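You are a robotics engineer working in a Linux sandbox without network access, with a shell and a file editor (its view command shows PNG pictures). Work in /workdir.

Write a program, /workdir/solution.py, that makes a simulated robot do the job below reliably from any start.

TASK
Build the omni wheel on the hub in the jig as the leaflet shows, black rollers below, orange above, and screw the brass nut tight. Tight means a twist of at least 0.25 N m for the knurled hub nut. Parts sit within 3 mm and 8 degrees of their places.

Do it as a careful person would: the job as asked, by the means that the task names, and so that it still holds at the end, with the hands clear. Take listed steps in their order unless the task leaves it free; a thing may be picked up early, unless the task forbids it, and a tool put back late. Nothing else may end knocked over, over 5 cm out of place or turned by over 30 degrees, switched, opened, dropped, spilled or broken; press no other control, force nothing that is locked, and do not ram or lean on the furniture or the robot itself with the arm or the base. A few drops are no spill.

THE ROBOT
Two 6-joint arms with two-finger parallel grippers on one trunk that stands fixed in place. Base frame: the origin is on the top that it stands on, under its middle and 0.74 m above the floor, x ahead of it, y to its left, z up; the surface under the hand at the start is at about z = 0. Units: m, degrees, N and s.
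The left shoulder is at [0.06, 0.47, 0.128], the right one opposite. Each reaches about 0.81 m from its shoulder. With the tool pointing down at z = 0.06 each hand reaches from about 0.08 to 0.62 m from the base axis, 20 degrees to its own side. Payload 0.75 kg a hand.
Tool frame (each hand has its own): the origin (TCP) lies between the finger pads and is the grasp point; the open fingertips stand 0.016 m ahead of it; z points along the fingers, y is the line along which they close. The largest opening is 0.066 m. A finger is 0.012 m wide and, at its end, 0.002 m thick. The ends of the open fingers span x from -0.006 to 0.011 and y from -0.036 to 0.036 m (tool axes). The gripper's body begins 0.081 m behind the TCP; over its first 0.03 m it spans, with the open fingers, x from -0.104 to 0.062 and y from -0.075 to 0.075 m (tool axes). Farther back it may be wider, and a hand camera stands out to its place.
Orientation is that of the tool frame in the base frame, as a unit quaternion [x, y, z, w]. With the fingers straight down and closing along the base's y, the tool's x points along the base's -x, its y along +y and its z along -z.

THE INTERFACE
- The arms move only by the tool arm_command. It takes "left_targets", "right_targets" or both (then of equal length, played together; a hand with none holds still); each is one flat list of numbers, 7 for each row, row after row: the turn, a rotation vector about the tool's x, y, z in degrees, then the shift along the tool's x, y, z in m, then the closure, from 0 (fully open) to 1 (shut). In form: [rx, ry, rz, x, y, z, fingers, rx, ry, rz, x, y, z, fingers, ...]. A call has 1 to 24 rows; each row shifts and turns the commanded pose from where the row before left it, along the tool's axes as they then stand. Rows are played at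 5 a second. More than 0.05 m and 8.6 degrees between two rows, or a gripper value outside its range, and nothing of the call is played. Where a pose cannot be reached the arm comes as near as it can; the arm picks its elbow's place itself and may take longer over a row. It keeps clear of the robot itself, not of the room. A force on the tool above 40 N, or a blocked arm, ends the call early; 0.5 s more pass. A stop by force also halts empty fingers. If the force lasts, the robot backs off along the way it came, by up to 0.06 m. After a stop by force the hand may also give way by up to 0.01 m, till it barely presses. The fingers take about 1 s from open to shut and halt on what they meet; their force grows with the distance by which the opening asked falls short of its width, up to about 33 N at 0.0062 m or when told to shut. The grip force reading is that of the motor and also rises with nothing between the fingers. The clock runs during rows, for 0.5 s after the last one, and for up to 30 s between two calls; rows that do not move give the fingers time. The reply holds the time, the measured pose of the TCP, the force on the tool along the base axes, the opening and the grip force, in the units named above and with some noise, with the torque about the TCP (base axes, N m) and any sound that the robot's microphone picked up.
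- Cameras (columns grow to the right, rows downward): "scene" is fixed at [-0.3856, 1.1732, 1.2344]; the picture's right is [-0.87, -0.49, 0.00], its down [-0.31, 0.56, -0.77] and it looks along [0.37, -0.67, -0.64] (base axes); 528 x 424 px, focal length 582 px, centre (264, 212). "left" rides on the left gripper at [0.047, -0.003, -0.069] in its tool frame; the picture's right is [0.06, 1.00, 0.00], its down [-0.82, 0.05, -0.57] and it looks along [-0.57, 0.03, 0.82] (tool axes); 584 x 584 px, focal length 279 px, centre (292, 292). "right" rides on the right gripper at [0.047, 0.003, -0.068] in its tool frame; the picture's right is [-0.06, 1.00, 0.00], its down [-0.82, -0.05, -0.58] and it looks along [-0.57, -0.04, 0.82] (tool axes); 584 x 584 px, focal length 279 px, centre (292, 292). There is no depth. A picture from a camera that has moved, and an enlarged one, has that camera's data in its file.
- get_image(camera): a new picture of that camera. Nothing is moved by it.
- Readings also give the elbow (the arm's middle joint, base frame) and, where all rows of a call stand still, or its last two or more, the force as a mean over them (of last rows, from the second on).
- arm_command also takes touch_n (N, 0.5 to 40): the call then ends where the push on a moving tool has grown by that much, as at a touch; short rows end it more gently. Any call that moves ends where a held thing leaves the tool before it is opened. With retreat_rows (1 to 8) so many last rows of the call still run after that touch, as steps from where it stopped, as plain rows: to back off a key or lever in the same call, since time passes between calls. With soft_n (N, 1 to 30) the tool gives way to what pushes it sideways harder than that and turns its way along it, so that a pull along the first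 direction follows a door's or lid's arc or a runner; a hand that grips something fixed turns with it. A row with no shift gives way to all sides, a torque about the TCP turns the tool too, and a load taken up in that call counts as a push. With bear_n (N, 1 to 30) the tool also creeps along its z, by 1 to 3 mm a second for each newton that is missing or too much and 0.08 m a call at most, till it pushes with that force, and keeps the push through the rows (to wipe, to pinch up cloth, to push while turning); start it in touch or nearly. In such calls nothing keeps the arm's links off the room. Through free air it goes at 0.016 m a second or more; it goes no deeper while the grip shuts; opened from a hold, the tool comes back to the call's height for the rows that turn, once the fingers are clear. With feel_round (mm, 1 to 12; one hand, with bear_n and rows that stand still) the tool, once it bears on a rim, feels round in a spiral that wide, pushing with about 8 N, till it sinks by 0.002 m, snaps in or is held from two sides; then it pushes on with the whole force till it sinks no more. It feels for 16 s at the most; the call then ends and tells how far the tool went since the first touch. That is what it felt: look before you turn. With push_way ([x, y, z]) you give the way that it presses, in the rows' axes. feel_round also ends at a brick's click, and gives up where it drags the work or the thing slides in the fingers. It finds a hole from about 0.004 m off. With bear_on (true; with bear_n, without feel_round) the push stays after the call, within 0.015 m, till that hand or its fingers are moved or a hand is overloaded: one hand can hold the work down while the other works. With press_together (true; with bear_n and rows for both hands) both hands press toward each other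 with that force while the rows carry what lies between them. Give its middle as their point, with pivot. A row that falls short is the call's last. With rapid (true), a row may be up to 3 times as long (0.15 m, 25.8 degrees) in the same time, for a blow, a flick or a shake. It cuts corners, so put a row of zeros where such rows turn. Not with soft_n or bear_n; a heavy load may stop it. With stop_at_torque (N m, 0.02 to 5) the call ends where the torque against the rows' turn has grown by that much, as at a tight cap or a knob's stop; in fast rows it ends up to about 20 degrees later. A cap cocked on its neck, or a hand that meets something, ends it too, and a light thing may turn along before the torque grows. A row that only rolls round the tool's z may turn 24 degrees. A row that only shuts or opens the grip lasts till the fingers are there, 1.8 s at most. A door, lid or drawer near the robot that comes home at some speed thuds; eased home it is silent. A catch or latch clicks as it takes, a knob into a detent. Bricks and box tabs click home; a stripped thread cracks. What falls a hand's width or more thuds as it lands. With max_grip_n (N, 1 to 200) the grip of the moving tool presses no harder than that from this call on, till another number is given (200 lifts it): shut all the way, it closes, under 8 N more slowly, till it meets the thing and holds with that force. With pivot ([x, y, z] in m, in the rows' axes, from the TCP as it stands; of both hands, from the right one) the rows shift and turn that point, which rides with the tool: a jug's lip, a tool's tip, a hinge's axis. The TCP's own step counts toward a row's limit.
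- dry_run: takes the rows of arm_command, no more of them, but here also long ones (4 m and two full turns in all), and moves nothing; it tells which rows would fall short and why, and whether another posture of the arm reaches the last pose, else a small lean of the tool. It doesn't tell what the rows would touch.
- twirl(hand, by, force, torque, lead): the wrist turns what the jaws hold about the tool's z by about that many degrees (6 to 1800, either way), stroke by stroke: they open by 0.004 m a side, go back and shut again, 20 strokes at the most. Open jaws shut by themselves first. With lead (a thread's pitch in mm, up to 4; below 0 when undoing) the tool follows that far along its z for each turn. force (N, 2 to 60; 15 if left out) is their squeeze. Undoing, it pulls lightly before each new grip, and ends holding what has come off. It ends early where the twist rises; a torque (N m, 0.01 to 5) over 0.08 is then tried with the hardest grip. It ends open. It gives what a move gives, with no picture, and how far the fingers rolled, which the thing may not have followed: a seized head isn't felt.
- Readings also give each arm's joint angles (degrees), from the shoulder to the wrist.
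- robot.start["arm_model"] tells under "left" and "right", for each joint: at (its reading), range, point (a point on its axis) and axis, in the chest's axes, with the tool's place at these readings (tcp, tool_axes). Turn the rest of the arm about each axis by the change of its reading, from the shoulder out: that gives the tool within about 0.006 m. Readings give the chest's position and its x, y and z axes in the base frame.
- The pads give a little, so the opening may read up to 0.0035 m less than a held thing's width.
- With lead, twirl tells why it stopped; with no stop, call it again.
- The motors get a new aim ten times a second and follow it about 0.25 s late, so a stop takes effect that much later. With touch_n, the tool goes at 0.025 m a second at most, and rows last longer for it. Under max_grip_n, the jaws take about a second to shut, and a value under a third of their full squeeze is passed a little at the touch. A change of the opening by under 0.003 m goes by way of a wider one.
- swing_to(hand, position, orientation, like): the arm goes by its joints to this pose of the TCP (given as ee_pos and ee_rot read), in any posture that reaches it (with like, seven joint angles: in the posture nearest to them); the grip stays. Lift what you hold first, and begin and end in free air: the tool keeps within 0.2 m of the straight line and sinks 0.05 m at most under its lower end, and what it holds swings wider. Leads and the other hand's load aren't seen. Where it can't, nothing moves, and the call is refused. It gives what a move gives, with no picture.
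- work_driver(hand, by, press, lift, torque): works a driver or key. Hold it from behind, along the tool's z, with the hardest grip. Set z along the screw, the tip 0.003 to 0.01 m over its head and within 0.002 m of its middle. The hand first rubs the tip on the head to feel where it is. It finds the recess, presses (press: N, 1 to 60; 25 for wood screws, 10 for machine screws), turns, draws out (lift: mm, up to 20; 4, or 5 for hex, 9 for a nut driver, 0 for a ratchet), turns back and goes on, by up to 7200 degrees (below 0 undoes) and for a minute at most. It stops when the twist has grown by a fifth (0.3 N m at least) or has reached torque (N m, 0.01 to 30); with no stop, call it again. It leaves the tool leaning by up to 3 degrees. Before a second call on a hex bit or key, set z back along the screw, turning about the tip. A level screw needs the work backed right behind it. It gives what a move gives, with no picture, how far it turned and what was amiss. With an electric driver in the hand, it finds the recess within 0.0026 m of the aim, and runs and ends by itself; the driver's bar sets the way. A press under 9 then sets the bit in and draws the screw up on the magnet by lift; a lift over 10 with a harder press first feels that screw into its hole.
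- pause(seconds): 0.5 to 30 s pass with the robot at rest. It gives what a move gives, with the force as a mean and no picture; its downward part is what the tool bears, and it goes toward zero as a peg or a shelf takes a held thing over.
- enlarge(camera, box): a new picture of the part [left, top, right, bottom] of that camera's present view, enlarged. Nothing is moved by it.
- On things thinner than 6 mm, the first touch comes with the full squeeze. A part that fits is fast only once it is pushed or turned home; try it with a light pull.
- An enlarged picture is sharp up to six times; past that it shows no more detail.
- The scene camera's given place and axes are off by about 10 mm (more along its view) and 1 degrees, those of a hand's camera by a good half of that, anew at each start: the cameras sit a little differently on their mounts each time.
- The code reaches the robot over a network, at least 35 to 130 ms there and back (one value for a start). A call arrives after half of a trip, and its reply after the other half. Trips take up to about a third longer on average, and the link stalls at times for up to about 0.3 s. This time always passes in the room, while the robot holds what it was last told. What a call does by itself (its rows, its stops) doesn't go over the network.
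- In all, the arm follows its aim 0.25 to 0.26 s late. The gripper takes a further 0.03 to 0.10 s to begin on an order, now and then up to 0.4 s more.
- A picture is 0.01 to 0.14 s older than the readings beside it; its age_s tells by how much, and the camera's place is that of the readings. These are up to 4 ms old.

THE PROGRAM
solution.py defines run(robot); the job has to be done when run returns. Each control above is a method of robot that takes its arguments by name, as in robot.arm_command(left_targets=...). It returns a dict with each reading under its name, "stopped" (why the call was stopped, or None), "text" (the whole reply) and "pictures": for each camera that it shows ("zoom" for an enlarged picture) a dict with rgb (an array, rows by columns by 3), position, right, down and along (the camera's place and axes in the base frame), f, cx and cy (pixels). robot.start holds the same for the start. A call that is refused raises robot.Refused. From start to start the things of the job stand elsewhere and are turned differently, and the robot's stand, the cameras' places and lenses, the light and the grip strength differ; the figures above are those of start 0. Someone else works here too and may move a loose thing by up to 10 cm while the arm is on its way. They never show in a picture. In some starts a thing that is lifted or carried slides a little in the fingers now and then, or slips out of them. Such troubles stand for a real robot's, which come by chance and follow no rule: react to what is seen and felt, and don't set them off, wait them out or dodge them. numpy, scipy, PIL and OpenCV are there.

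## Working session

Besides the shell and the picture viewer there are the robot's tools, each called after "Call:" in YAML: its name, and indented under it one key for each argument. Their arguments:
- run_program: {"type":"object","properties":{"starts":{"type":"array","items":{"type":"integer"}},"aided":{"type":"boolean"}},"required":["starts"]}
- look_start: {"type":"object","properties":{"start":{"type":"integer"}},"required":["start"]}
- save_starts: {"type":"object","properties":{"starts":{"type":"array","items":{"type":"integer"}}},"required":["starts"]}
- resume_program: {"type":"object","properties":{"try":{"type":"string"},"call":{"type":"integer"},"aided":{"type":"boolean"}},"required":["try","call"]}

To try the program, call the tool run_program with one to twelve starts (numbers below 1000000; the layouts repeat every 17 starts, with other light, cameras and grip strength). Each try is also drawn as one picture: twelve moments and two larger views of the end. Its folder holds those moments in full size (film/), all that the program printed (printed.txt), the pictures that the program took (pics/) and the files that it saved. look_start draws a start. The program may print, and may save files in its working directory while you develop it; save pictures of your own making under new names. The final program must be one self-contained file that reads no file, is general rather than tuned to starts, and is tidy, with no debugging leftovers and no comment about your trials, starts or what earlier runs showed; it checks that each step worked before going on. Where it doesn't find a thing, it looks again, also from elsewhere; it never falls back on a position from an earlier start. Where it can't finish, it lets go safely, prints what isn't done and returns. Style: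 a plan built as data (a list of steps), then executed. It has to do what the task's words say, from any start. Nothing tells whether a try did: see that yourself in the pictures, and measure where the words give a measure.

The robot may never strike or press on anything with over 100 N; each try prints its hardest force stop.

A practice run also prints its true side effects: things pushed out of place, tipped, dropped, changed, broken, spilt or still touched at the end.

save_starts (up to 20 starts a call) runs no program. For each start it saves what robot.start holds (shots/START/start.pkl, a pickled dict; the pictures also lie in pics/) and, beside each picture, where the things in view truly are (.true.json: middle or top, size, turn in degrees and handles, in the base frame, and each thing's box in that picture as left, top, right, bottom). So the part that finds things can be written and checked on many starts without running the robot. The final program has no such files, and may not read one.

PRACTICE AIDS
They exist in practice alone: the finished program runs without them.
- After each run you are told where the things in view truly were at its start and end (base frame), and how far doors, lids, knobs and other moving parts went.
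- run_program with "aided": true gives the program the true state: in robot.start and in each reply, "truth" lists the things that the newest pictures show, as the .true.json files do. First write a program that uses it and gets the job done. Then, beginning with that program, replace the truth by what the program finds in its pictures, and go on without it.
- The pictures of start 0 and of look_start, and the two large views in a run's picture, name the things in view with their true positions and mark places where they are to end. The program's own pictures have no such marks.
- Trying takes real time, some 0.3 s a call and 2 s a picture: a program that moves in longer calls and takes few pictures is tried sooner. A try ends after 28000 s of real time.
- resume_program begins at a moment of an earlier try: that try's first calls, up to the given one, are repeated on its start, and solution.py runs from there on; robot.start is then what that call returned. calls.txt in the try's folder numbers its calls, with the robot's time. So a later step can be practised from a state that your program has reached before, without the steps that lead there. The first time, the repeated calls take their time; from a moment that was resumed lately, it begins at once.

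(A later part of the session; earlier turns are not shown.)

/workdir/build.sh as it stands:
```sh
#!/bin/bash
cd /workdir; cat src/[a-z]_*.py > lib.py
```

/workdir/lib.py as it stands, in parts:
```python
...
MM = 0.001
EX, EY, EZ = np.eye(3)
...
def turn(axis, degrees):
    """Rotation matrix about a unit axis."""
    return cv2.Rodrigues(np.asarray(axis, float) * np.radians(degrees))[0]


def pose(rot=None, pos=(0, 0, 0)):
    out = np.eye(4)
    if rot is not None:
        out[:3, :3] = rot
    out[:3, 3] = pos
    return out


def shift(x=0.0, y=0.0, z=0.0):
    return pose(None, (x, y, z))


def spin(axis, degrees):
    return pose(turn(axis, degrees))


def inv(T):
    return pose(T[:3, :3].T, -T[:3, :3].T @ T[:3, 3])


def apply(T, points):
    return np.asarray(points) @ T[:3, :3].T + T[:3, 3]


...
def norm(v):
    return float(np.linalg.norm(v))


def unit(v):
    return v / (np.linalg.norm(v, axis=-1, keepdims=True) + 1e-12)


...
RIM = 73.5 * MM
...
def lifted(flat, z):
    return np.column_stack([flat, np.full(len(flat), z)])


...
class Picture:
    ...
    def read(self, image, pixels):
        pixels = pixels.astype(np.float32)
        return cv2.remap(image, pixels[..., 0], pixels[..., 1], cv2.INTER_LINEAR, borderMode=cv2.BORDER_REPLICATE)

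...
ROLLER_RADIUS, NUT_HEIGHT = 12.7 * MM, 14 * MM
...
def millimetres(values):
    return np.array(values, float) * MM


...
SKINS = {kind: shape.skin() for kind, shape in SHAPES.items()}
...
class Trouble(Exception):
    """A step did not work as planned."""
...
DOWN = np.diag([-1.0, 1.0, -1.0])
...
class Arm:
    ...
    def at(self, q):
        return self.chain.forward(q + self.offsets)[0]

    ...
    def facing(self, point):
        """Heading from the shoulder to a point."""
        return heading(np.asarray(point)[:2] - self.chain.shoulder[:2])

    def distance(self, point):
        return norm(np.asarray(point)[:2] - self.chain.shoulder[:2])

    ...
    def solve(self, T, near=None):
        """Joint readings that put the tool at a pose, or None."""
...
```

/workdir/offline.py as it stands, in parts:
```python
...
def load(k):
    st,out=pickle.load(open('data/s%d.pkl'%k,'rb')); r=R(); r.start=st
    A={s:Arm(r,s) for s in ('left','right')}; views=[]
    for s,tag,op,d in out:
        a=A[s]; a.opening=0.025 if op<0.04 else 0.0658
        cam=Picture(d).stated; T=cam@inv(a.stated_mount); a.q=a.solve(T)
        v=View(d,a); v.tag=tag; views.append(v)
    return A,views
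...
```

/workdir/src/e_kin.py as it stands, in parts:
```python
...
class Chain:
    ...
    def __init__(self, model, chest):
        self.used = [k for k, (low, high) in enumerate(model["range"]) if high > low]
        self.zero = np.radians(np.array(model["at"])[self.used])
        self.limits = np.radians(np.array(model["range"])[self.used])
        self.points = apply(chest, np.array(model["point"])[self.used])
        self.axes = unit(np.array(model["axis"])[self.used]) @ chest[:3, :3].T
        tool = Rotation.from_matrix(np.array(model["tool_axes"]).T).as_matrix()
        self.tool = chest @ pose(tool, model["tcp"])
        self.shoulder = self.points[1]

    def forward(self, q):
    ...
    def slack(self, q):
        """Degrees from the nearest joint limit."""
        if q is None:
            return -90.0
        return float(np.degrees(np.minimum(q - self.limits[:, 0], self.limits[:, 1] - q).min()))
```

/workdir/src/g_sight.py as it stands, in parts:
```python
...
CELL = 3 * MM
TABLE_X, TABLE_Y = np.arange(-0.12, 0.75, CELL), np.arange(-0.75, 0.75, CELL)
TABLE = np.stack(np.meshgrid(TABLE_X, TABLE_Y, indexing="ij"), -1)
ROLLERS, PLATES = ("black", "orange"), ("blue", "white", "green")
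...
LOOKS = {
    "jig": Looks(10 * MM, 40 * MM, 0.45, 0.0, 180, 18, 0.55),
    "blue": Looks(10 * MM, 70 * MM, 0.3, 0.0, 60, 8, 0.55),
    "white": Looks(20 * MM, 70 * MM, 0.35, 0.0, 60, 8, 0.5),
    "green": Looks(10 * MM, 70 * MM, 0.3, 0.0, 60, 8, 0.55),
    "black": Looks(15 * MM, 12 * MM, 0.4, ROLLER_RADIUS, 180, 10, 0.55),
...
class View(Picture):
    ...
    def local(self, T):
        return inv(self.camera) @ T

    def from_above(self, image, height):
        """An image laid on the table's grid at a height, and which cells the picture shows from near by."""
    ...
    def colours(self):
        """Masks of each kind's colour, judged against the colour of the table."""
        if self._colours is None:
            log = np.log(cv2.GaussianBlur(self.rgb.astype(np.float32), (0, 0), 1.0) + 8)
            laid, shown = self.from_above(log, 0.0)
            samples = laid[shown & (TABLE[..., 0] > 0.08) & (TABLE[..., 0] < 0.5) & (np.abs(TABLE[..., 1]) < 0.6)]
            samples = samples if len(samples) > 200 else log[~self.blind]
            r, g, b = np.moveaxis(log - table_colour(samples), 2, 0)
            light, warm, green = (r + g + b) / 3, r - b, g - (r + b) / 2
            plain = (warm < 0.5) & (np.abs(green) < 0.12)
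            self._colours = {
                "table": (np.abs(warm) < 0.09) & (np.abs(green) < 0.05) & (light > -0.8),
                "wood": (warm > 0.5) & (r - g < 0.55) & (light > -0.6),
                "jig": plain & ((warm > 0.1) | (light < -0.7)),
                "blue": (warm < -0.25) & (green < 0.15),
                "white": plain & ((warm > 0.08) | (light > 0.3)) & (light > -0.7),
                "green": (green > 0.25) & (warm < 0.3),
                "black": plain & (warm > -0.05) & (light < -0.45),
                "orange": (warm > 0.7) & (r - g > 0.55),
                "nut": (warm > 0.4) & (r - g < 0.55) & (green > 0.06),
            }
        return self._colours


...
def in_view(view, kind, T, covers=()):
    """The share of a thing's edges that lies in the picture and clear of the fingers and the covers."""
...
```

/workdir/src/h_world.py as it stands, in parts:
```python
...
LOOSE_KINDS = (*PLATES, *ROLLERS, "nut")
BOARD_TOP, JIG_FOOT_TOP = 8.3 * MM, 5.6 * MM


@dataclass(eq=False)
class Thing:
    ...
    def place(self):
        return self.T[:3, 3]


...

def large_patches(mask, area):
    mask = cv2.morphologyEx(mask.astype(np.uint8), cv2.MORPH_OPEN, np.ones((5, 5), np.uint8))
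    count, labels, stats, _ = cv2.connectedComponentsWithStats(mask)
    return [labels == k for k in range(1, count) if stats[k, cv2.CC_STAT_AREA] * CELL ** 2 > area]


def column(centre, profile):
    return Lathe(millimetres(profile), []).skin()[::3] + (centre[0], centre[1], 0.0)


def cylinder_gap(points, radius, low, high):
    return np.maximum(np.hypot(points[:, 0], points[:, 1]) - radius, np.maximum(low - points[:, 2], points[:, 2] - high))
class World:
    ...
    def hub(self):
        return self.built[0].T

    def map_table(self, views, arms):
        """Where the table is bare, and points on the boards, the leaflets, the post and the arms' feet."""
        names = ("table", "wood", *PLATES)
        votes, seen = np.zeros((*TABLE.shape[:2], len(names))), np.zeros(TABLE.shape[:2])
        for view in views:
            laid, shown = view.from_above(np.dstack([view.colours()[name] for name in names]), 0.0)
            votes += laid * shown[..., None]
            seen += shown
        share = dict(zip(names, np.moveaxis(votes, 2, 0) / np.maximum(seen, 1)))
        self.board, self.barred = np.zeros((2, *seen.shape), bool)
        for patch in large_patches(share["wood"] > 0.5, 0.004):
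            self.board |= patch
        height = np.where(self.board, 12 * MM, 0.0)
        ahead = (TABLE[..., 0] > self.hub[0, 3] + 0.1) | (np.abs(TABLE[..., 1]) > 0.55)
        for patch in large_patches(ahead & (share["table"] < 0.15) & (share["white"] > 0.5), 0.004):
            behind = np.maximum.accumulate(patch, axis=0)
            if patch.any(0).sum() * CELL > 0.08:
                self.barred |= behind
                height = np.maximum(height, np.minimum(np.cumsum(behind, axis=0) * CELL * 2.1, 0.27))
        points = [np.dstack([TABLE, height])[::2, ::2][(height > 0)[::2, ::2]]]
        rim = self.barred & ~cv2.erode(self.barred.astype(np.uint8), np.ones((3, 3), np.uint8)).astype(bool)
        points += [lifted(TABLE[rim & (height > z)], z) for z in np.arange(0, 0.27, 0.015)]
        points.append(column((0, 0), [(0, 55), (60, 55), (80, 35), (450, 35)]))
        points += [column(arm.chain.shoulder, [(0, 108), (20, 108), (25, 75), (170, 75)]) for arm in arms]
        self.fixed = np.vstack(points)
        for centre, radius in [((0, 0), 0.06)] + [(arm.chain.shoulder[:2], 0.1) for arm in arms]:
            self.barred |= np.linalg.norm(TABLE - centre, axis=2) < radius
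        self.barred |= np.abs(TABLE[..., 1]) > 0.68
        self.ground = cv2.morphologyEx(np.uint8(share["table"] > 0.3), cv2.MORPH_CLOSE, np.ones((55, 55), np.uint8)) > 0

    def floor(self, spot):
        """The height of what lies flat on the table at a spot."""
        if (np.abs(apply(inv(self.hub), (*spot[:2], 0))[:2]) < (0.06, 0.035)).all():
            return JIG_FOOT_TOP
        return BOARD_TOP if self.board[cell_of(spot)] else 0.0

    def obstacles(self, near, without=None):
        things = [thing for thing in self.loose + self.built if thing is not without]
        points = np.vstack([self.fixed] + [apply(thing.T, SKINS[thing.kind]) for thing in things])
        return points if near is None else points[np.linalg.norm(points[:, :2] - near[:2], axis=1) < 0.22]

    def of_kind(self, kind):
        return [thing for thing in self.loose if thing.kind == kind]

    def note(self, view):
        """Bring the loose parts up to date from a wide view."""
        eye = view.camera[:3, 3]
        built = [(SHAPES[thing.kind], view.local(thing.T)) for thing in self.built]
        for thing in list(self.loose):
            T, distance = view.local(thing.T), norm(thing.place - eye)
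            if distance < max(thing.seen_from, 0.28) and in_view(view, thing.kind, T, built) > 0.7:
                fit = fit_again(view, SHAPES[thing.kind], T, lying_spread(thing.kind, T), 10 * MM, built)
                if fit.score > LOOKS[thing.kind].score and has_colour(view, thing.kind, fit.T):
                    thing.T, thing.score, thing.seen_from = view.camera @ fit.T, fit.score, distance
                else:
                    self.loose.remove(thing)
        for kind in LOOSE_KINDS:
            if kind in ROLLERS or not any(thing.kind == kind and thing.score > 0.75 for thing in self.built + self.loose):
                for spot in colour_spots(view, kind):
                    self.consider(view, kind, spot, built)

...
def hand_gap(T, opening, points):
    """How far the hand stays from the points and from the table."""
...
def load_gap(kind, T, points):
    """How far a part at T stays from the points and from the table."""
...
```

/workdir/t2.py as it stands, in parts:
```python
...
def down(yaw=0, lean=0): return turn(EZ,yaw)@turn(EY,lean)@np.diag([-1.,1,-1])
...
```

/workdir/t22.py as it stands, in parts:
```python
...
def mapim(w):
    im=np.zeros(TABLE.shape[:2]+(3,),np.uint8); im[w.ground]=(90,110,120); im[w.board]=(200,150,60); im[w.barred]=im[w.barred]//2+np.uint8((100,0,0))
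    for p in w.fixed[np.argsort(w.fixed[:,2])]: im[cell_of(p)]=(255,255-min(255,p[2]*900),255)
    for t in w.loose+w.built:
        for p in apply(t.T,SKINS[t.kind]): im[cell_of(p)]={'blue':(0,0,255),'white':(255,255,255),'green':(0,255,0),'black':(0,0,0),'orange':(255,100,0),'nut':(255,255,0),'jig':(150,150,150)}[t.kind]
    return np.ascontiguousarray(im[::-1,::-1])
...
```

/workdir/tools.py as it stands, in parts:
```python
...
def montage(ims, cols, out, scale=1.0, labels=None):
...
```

View /workdir/tmp/m1.png

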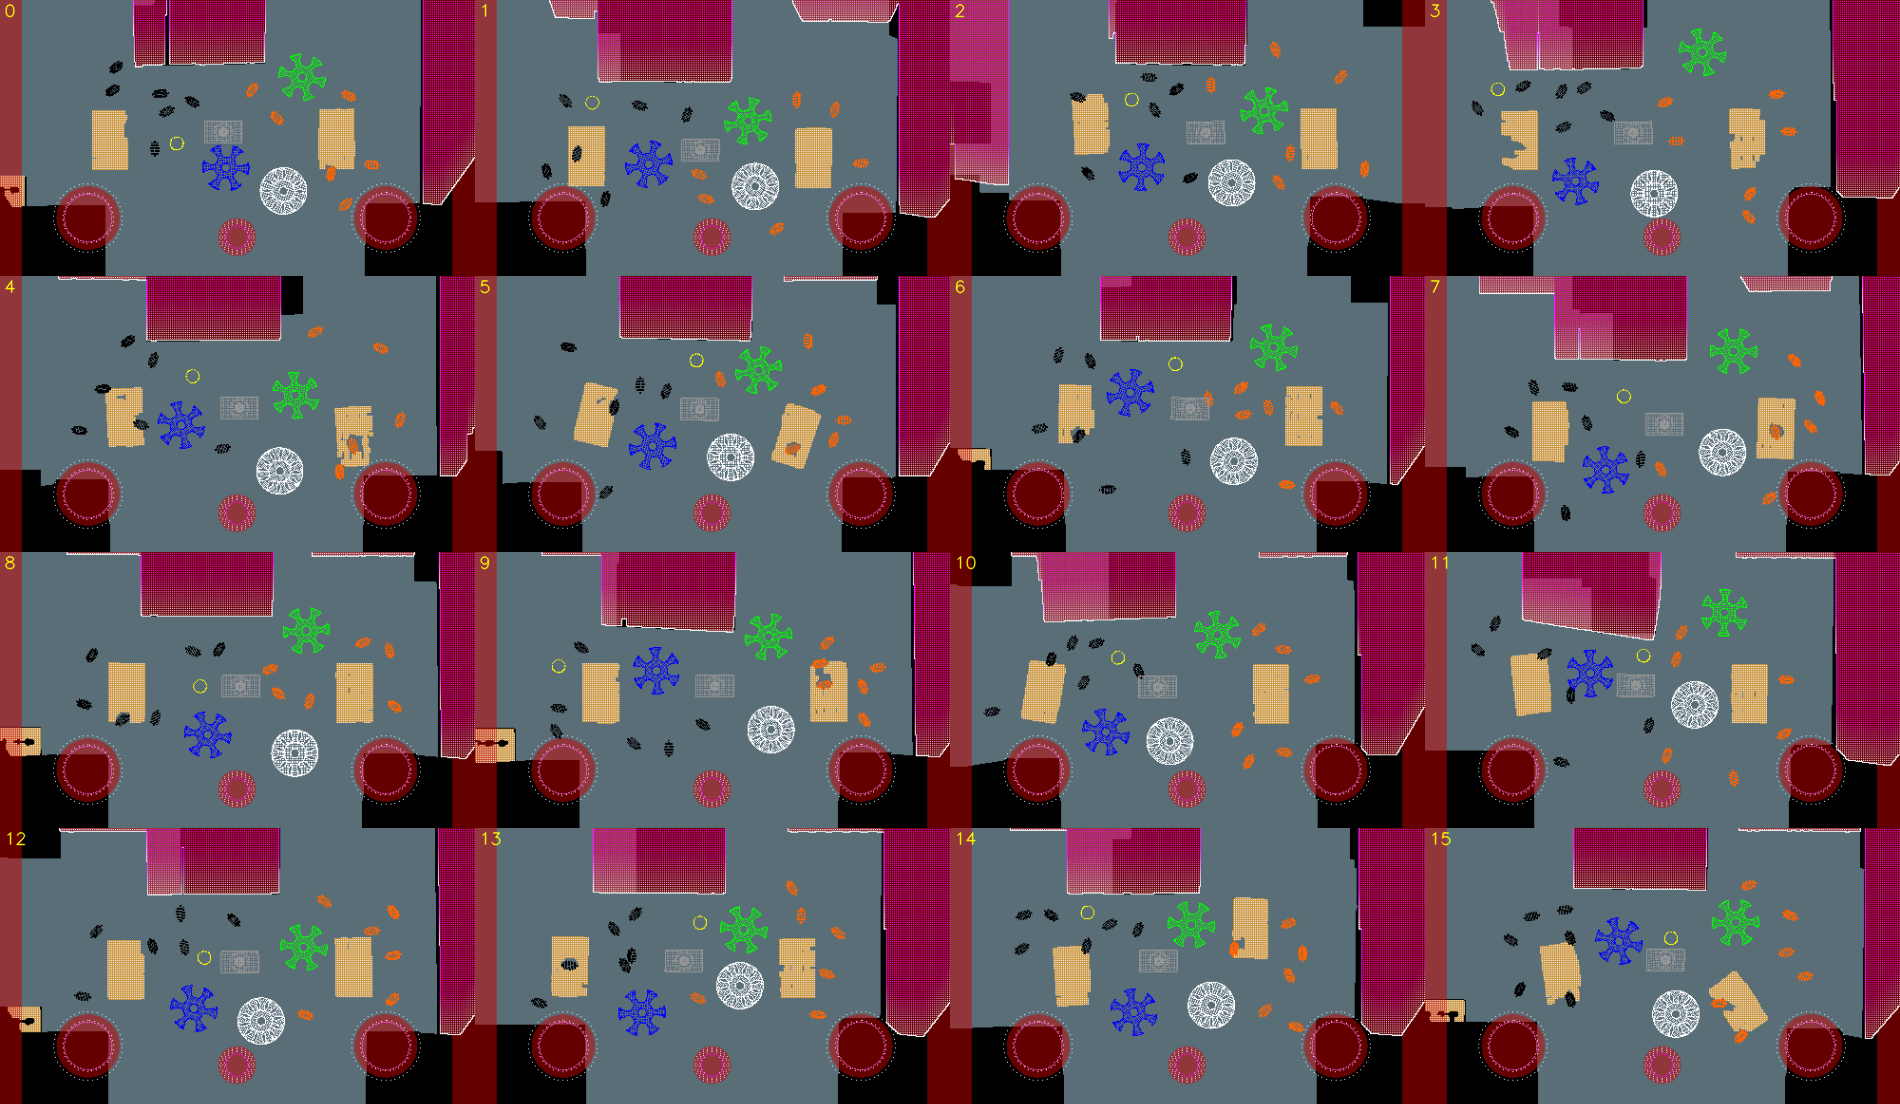

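```bash
cd /workdir && python - <<'E'
s=open('src/g_sight.py').read()
s=s.replace("np.arange(-0.75, 0.75, CELL)","np.arange(-0.75, 0.87, CELL)")
s=s.replace('''                "jig": plain''','''                "paper": plain & (warm > 0.08) & (light > -0.25),
                "jig": plain''')
open('src/g_sight.py','w').write(s)
s=open('src/h_world.py').read()
a=s.index('def large_patches('); b=s.index('def column(')
s=s[:a]+'''def large_patches(mask, area):
    """The convex hulls of a mask's large patches."""
    mask = cv2.morphologyEx(mask.astype(np.uint8), cv2.MORPH_OPEN, np.ones((3, 3), np.uint8))
    hulls = np.zeros_like(mask)
    for outline in cv2.findContours(mask, cv2.RETR_EXTERNAL, cv2.CHAIN_APPROX_SIMPLE)[0]:
        if cv2.contourArea(outline) * CELL ** 2 > area:
            cv2.fillConvexPoly(hulls, cv2.convexHull(outline), 1)
    return hulls > 0


'''+s[b:]
a=s.index('    def map_table('); b=s.index('    def floor(')
s=s[:a]+'''    def map_table(self, views, arms):
        """Where the table is, and points on the boards, the leaflets, the post and the arms' feet."""
        names = ("table", "wood", "paper")
        votes, seen = np.zeros((*TABLE.shape[:2], len(names))), np.zeros(TABLE.shape[:2])
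        for view in views:
            laid, shown = view.from_above(np.dstack([view.colours()[name] for name in names]), 0.0)
            votes += laid * shown[..., None]
            seen += shown
        table, wood, paper = np.moveaxis(votes, 2, 0) / np.maximum(seen, 1)
        self.ground = cv2.morphologyEx(np.uint8(table > 0.3), cv2.MORPH_CLOSE, np.ones((55, 55), np.uint8)) > 0
        self.board = large_patches(wood > 0.5, 0.004)
        self.board_points = lifted(TABLE[::2, ::2][self.board[::2, ::2]], BOARD_TOP)

        outside = (TABLE[..., 0] > self.hub[0, 3] + 0.12) | (TABLE[..., 1] > 0.56)
        leaflets = np.maximum.accumulate(large_patches(outside & (table < 0.15) & (paper > 0.4), 0.003), axis=0)
        height = np.minimum(np.cumsum(leaflets, axis=0) * CELL * LEAFLET_SLOPE, LEAFLET_HEIGHT)
        rim = leaflets & (cv2.erode(np.uint8(leaflets), np.ones((3, 3), np.uint8)) == 0)
        points = [np.dstack([TABLE, height])[::2, ::4][leaflets[::2, ::4]]]
        points += [lifted(TABLE[rim & (height > z)][::3], z) for z in np.arange(0, LEAFLET_HEIGHT, 0.015)]
        points.append(column((0, 0), [(0, 55), (60, 55), (80, 35), (450, 35)]))
        points += [column(arm.chain.shoulder, [(0, 106), (20, 106), (25, 75), (170, 75)]) for arm in arms]
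        self.fixed = np.vstack(points)

        self.barred = leaflets | (np.abs(TABLE[..., 1]) > 0.68)
        for centre, radius in [((0, 0), 0.06)] + [(arm.chain.shoulder[:2], 0.1) for arm in arms]:
            self.barred |= np.linalg.norm(TABLE - centre, axis=2) < radius

'''+s[b:]
s=s.replace("BOARD_TOP, JIG_FOOT_TOP = 8.3 * MM, 5.6 * MM\n","BOARD_TOP, JIG_FOOT_TOP = 8.3 * MM, 5.6 * MM\nLEAFLET_SLOPE, LEAFLET_HEIGHT = 2.1, 0.27\n")
a=s.index('    def obstacles('); b=s.index('    def of_kind(')
s=s[:a]+'''    def obstacles(self, near=None, without=None, extra=()):
        """Points that the hand must keep off, and points on boards and loose rollers, which it may brush."""
        hard, soft = [self.fixed], [self.board_points]
        for thing in [*self.loose, *self.built, *extra]:
            if thing is not without:
                (soft if thing.kind in ROLLERS and thing in self.loose else hard).append(apply(thing.T, SKINS[thing.kind]))
        sets = np.vstack(hard), np.vstack(soft)
        if near is None:
            return sets
        return [points[np.linalg.norm(points[:, :2] - near[:2], axis=1) < 0.06 + np.minimum(2 * points[:, 2], 0.18)]
                for points in sets]

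'''+s[b:]
s=s.replace("in_view(view, thing.kind, T, built) > 0.7:","in_view(view, thing.kind, T, built) > enough:")
s=s.replace("            T, distance = view.local(thing.T), norm(thing.place - eye)\n","            T, distance = view.local(thing.T), norm(thing.place - eye)\n            enough = 0.45 if thing.kind in PLATES else 0.7\n")
open('src/h_world.py','w').write(s)
E
cat > src/i_plan.py <<'E'


# ---------------------------------------------------------------- choosing arm, grip and route

TIP = 15.5 * MM
HOVER, LIFT = 50 * MM, 45 * MM


@dataclass
class Handling:
    """How to hold one kind of part. `grips` are tool poses in its frame; `twins` are turns that leave it the same.

    Both come with costs. `looks` are the heights over its seat at which it is lined up on the way down.
    """
    width: float
    grips: list
    twins: list
    looks: tuple


def grip_at(point, pitch, pad):
    """The tool pose that has the pads' point `pad` (x, z) on `point`, pitched about the line of closing."""
    return shift(*millimetres(point)) @ spin(EY, pitch) @ pose(DOWN) @ shift(-pad[0] * MM, 0, -pad[1] * MM)


def plate_handling(spoke, height, looks):
    grips = [(0.5 * abs(pitch - 8), spin(EZ, spoke) @ grip_at((43, 0, height), pitch, (3.2, 11))) for pitch in (8, 13, 3, 18)]
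    return Handling(15 * MM, grips, [(0, spin(EZ, 60 * k)) for k in range(6)], millimetres(looks))


ROLLER_HANDLING = Handling(
    2 * ROLLER_RADIUS,
    [(0.4 * abs(pitch), grip_at((0, 0, 0), pitch, (3.5, 9))) for pitch in (0, 8, -8, 16, -16, 24, -24)],
    [(0.6 * abs(lean), spin(EZ, flip) @ spin(EX, lean)) for lean in (0, 6, -6, 12, -12, 18, -18) for flip in (0, 180)],
    millimetres([17]))

HANDLING = {
    "blue": plate_handling(30, 7.5, (76, 59)),
    "white": plate_handling(0, 21, (64, 47)),
    "green": plate_handling(0, 7.5, (34, 17)),
    "black": ROLLER_HANDLING,
    "orange": ROLLER_HANDLING,
    "nut": Handling(41.4 * MM,
                    [(abs(pitch), grip_at((0, 0, 7.5), pitch, (0, 11))) for pitch in (0, 10, -10, 20, -20)],
                    [(0, spin(EZ, 20 * k)) for k in range(18)], millimetres([22])),
}


@dataclass
class Stance:
    """How an arm holds a part at some place: the part's pose, turned to suit, and the tool's."""
    cost: float
    part: np.ndarray
    tool: np.ndarray
    opening: float


@dataclass
class Job:
    """One part to be carried by one arm, to its seat or else to a better place on the table."""
    cost: float
    thing: Thing
    arm: Arm
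    grip: np.ndarray
    take: Stance
    put: Stance
    to_seat: bool = True


def strain(arm, poses):
    """The cost of the arm's postures at these tool poses; infinite where it cannot take one."""
    q, cost = None, 0.0
    for T in poses:
        wrist = apply(T, (0, 0, -arm.chain.hand)) - arm.chain.shoulder
        q = arm.solve(T, q) if norm(wrist) < arm.chain.span else None
        if arm.chain.slack(q) < 4 or q[2] < np.radians(18):
            return np.inf
        cost = max(cost, 0.4 * (40 - np.degrees(q[2])), 0.5 * (18 - arm.chain.slack(q)), 0.03 * abs(np.degrees(q[5])))
    return cost


def stance(arm, kind, T, grip, obstacles, rise, spares, bound=np.inf):
    """The cheapest stance under `bound` for a part at T, with room to open by one of `spares` and back off."""
    handling, (hard, soft), best = HANDLING[kind], obstacles, None
    for cost, twin in handling.twins:
        tool = T @ twin @ grip
        if cost >= bound or tool[2, 2] > -0.82:
            continue
        cost += strain(arm, [tool, tool @ shift(z=-HOVER), shift(z=rise) @ tool])
        for narrowness, spare in enumerate(spares):
            if cost + 3 * narrowness < bound:
                opening, way = handling.width + 2 * spare, [tool @ shift(z=-back) for back in millimetres([0, 6, 20])]
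                gap, brush = (min(hand_gap(at, opening, points) for at in way) / MM for points in (hard, soft))
                total = cost + 3 * narrowness + 3 * max(0, 3 - gap) + 3 * max(0, 2 - brush)
                if gap > 0.3 and total < bound:
                    best, bound = Stance(total, T @ twin, tool, opening), total
    return best


def taking(world, arm, thing, grip, bound=np.inf, extra=()):
    obstacles = world.obstacles(thing.place, thing, extra)
    return stance(arm, thing.kind, thing.T, grip, obstacles, LIFT, millimetres([6, 3.5]), bound)


def seating(world, arm, kind, seat, grip, extra=()):
    obstacles = world.obstacles(seat[:3, 3], None, extra)
    return stance(arm, kind, seat, grip, obstacles, HANDLING[kind].looks[0] + 15 * MM, millimetres([3]))


def seat_options(world, arms, kind, seat, extra=()):
    """Each arm and grip with which a part can be seated: (cost, arm, grip, stance), the cheapest first."""
    grips = HANDLING[kind].grips[:1 if kind == "nut" else None]
    options = [(cost, arm, grip, seating(world, arm, kind, seat, grip, extra)) for arm in arms for cost, grip in grips]
    return sorted([(cost + put.cost, arm, grip, put) for cost, arm, grip, put in options if put], key=lambda o: o[0])


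def direct_job(world, things, options, bound=np.inf, extra=()):
    """The cheapest job under `bound` that carries one of the things straight to its seat."""
    best = None
    for cost, arm, grip, put in options:
        for thing in things:
            before = cost + 12 * thing.failures + 30 * max(0, 0.75 - thing.score)
            take = before < bound and taking(world, arm, thing, grip, bound - before, extra)
            if take:
                bound = before + take.cost
                best = Job(bound, thing, arm, grip, take, put)
    return best


def free_spots(world, thing):
    """Places on the bare table with room round them for a thing, well away from the wheel."""
    radius = LOOKS[thing.kind].radius
    blocked = ~world.ground | world.barred | world.board
    blocked |= np.linalg.norm(TABLE - world.hub[:2, 3], axis=2) < RIM + 35 * MM
    for points in world.obstacles(without=thing):
        cells = np.rint((points[:, :2] - TABLE[0, 0]) / CELL).astype(int)
        blocked[tuple(np.clip(cells, 0, np.array(blocked.shape) - 1).T)] = True
    room = cv2.distanceTransform(np.uint8(~blocked), cv2.DIST_L2, 5) * CELL
    needed = radius + (15 * MM if thing.kind in PLATES else 30 * MM)
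    return TABLE[::6, ::6][room[::6, ::6] > needed]


def relay_job(world, arms, things, options, extra=()):
    """A job that lays one of the things where it can be taken well for one of the seat options."""
    best = None
    for thing in things:
        kind, spots = thing.kind, free_spots(world, thing)
        takes = [(cost, arm, grip, taking(world, arm, thing, grip)) for arm in arms for cost, grip in HANDLING[kind].grips]
        takes = [(cost + take.cost + 12 * thing.failures, arm, grip, take) for cost, arm, grip, take in takes if take]
        for cost, arm, grip, take in sorted(takes, key=lambda option: option[0])[:4]:
            if best and cost + options[0][0] >= best.cost - 3:
                break
            stretch = [max(abs(one.distance(spot) - 0.4) for one in (arm, options[0][1])) + 0.1 * norm(spot - thing.place[:2])
                       for spot in spots]
            for spot in spots[np.argsort(stretch)[:12:3]]:
                for yaw in (0, 45, 90, 135) if kind in ROLLERS else (0, 30) if kind in PLATES else (0,):
                    laid = Thing(kind, pose(turn(EZ, arm.facing(spot) + yaw), (*spot, LOOKS[kind].rest)))
                    bound = best.cost - cost if best else np.inf
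                    put = stance(arm, kind, laid.T, grip, world.obstacles(laid.place, thing), LIFT, millimetres([5]),
                                 bound - options[0][0])
                    onward = put and direct_job(world, [laid], options, bound - put.cost, extra)
                    if onward:
                        best = Job(cost + put.cost + onward.cost, thing, arm, grip, take, put, False)
    return best


def raised(arm, q, height):
    """Joint angles with the tool lifted to a height, drawn in toward the shoulder as far as that needs."""
    T = arm.at(q)
    inward = unit((arm.chain.shoulder - T[:3, 3]) * (1, 1, 0))
    for drawn in np.arange(0, 0.2, 0.01):
        found = arm.solve(shift(*(drawn * inward + max(0, height - T[2, 3]) * EZ)) @ T, q)
        if arm.chain.slack(found) > 3 and found[2] > np.radians(18):
            return found
    return q


def route(world, arm, goal, opening, load=None):
    """Joint angles to swing through to the goal, clear of everything. `load`: kind and grip of a held part."""
    points = np.vstack(world.obstacles())

    def gap(q):
        T = arm.at(q)
        near = points[(np.linalg.norm(points - T[:3, 3], axis=1) < 0.3) & (points[:, 2] > T[2, 3] - 0.1)]
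        return min(hand_gap(T, opening, near), load_gap(load[0], T @ inv(load[1]), near) if load else 1.0)

    def clear(a, b):
        count, ends = int(np.degrees(np.abs(b - a) * (1, 1, 1, 0.5, 0.5, 0.2)).max() / 1.5) + 2, (gap(a), gap(b))
        for k in range(1, count):
            if gap(a + (b - a) * k / count) < min(22 * MM, ends[0] + (k - 2) * MM, ends[1] + (count - k - 2) * MM):
                return False
        return True

    for height in (0.0, 0.1, 0.14, 0.18, 0.22):
        start, end = raised(arm, arm.q, height), raised(arm, goal, height)
        for stops in ([start, goal], [end, goal], [start, end, goal]):
            stops = [q for q, last in zip(stops, [arm.q] + stops) if np.abs(q - last).max() > 0.003] or [goal]
            if all(clear(a, b) for a, b in zip([arm.q] + stops, stops)):
                return stops
    raise Trouble("there is no clear way for the %s arm" % arm.side)
E
python - <<'E'
s=open('/workdir/src/e_kin.py').read()
s=s.replace('''        self.shoulder = self.points[1]
''','''        self.shoulder, elbow, wrist = self.points[[1, 2, 4]]
        self.span, self.hand = norm(elbow - self.shoulder) + norm(wrist - elbow), norm(self.tool[:3, 3] - wrist)
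''')
open('/workdir/src/e_kin.py','w').write(s)
E
./build.sh; export OMP_NUM_THREADS=1 OPENBLAS_NUM_THREADS=1
cat > t22b.py <<'E'
from t22 import *
for k in map(int,sys.argv[1:]):
    A,W,S,H=pickle.load(open('tmp/cal%d.pkl'%k,'rb'))
    for a in A.values():
        c=a.chain; c.span=norm(c.points[2]-c.points[1])+norm(c.points[4]-c.points[2]); c.hand=norm(c.tool[:3,3]-c.points[4])
    for v in W: v._colours=None
    pickle.dump((A,W,S,H),open('tmp/cal%d.pkl'%k,'wb'))
print(c.span,c.hand,apply(inv(c.tool),c.points[4]))
E
python t22b.py $(seq 0 16)
(python t22.py 0 1 2 3 4 5 6 7 8 > tmp/a.txt 2>&1 &  python t22.py 9 10 11 12 13 14 15 16 > tmp/b.txt 2>&1; wait); cat tmp/a.txt tmp/b.txt | cut -c1-250
python -c "
from t22 import *
montage([mapim(pickle.load(open('tmp/world%d.pkl'%k,'rb'))[1]) for k in range(16)],4,'tmp/m1.png',0.7,labels=range(17))"
```

```text
0.6058822696514914 0.19972668825599052 [-0.  -0.  -0.2]
0 34s 7882 [1, 1, 1, 6, 6, 1] orange 0.65 @0.31 [ 0.2 -0.3] err [ 3.  1. -4.]
1 32s 6568 [1, 1, 1, 6, 6, 1] 
2 29s 9536 [1, 1, 1, 6, 6, 1] black 0.68 @0.32 [0.2  0.31] err [1. 0. 0.]; black 0.70 @0.29 [0.44 0.34] err [ 4. -5. -8.]; black 0.69 @0.30 [0.47 0.03] err [ 1. -1. -1.]
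3 38s 5673 [1, 1, 1, 6, 6, 1] 
4 30s 8290 [1, 1, 1, 6, 5, 1] black 0.62 @0.31 [0.39 0.42] err [-2.  4. -3.]; black 0.66 @0.29 [0.26 0.5 ] err [-2.  5. -0.]; black 0.67 @0.33 [0.48 0.26] err [0. 4. 0.]
5 30s 7856 [1, 1, 1, 6, 6, 1] black 0.69 @0.32 [0.29 0.54] err [ 0. -3. -1.]; black 0.92 @0.32 [0.07 0.33] err [-1. -2. -6.]
6 25s 5725 [1, 1, 1, 6, 6, 1] black 0.80 @0.32 [0.24 0.34] err [ 5. -1. -4.]
7 26s 9290 [1, 1, 1, 6, 6, 1] 
8 24s 8255 [1, 1, 1, 6, 6, 1] black 0.70 @0.28 [0.44 0.06] err [-5. -1.  2.]
9 29s 8530 [1, 1, 1, 6, 6, 1] 
10 34s 5712 [1, 1, 1, 6, 6, 1] black 0.83 @0.29 [0.41 0.43] err [-7.  1. -8.]
11 40s 6128 [1, 1, 1, 6, 6, 1] black 0.73 @0.30 [0.43 0.37] err [  3. -11.  -6.]
12 32s 5793 [1, 1, 1, 6, 6, 1] orange 0.67 @0.32 [ 0.35 -0.49] err [ 1.  2. -1.]
13 33s 5846 [1, 1, 1, 6, 6, 1] 
14 25s 5873 [1, 1, 1, 6, 6, 1] black 0.86 @0.31 [0.38 0.32] err [ 1. -4. -7.]; orange 0.79 @0.31 [ 0.37 -0.14] err [-3.  2. -5.]
15 25s 8030 [1, 1, 1, 6, 6, 1] black 0.69 @0.29 [0.47 0.41] err [ 8. -2.  1.]; orange 0.83 @0.30 [ 0.19 -0.18] err [ 2.  2. -5.]; orange 0.71 @0.28 [ 0.09 -0.25] err [-2.  4. -7.]
16 25s 8243 [1, 1, 1, 6, 6, 1] black 0.78 @0.29 [0.47 0.44] err [-27.  79.  -2.]
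```

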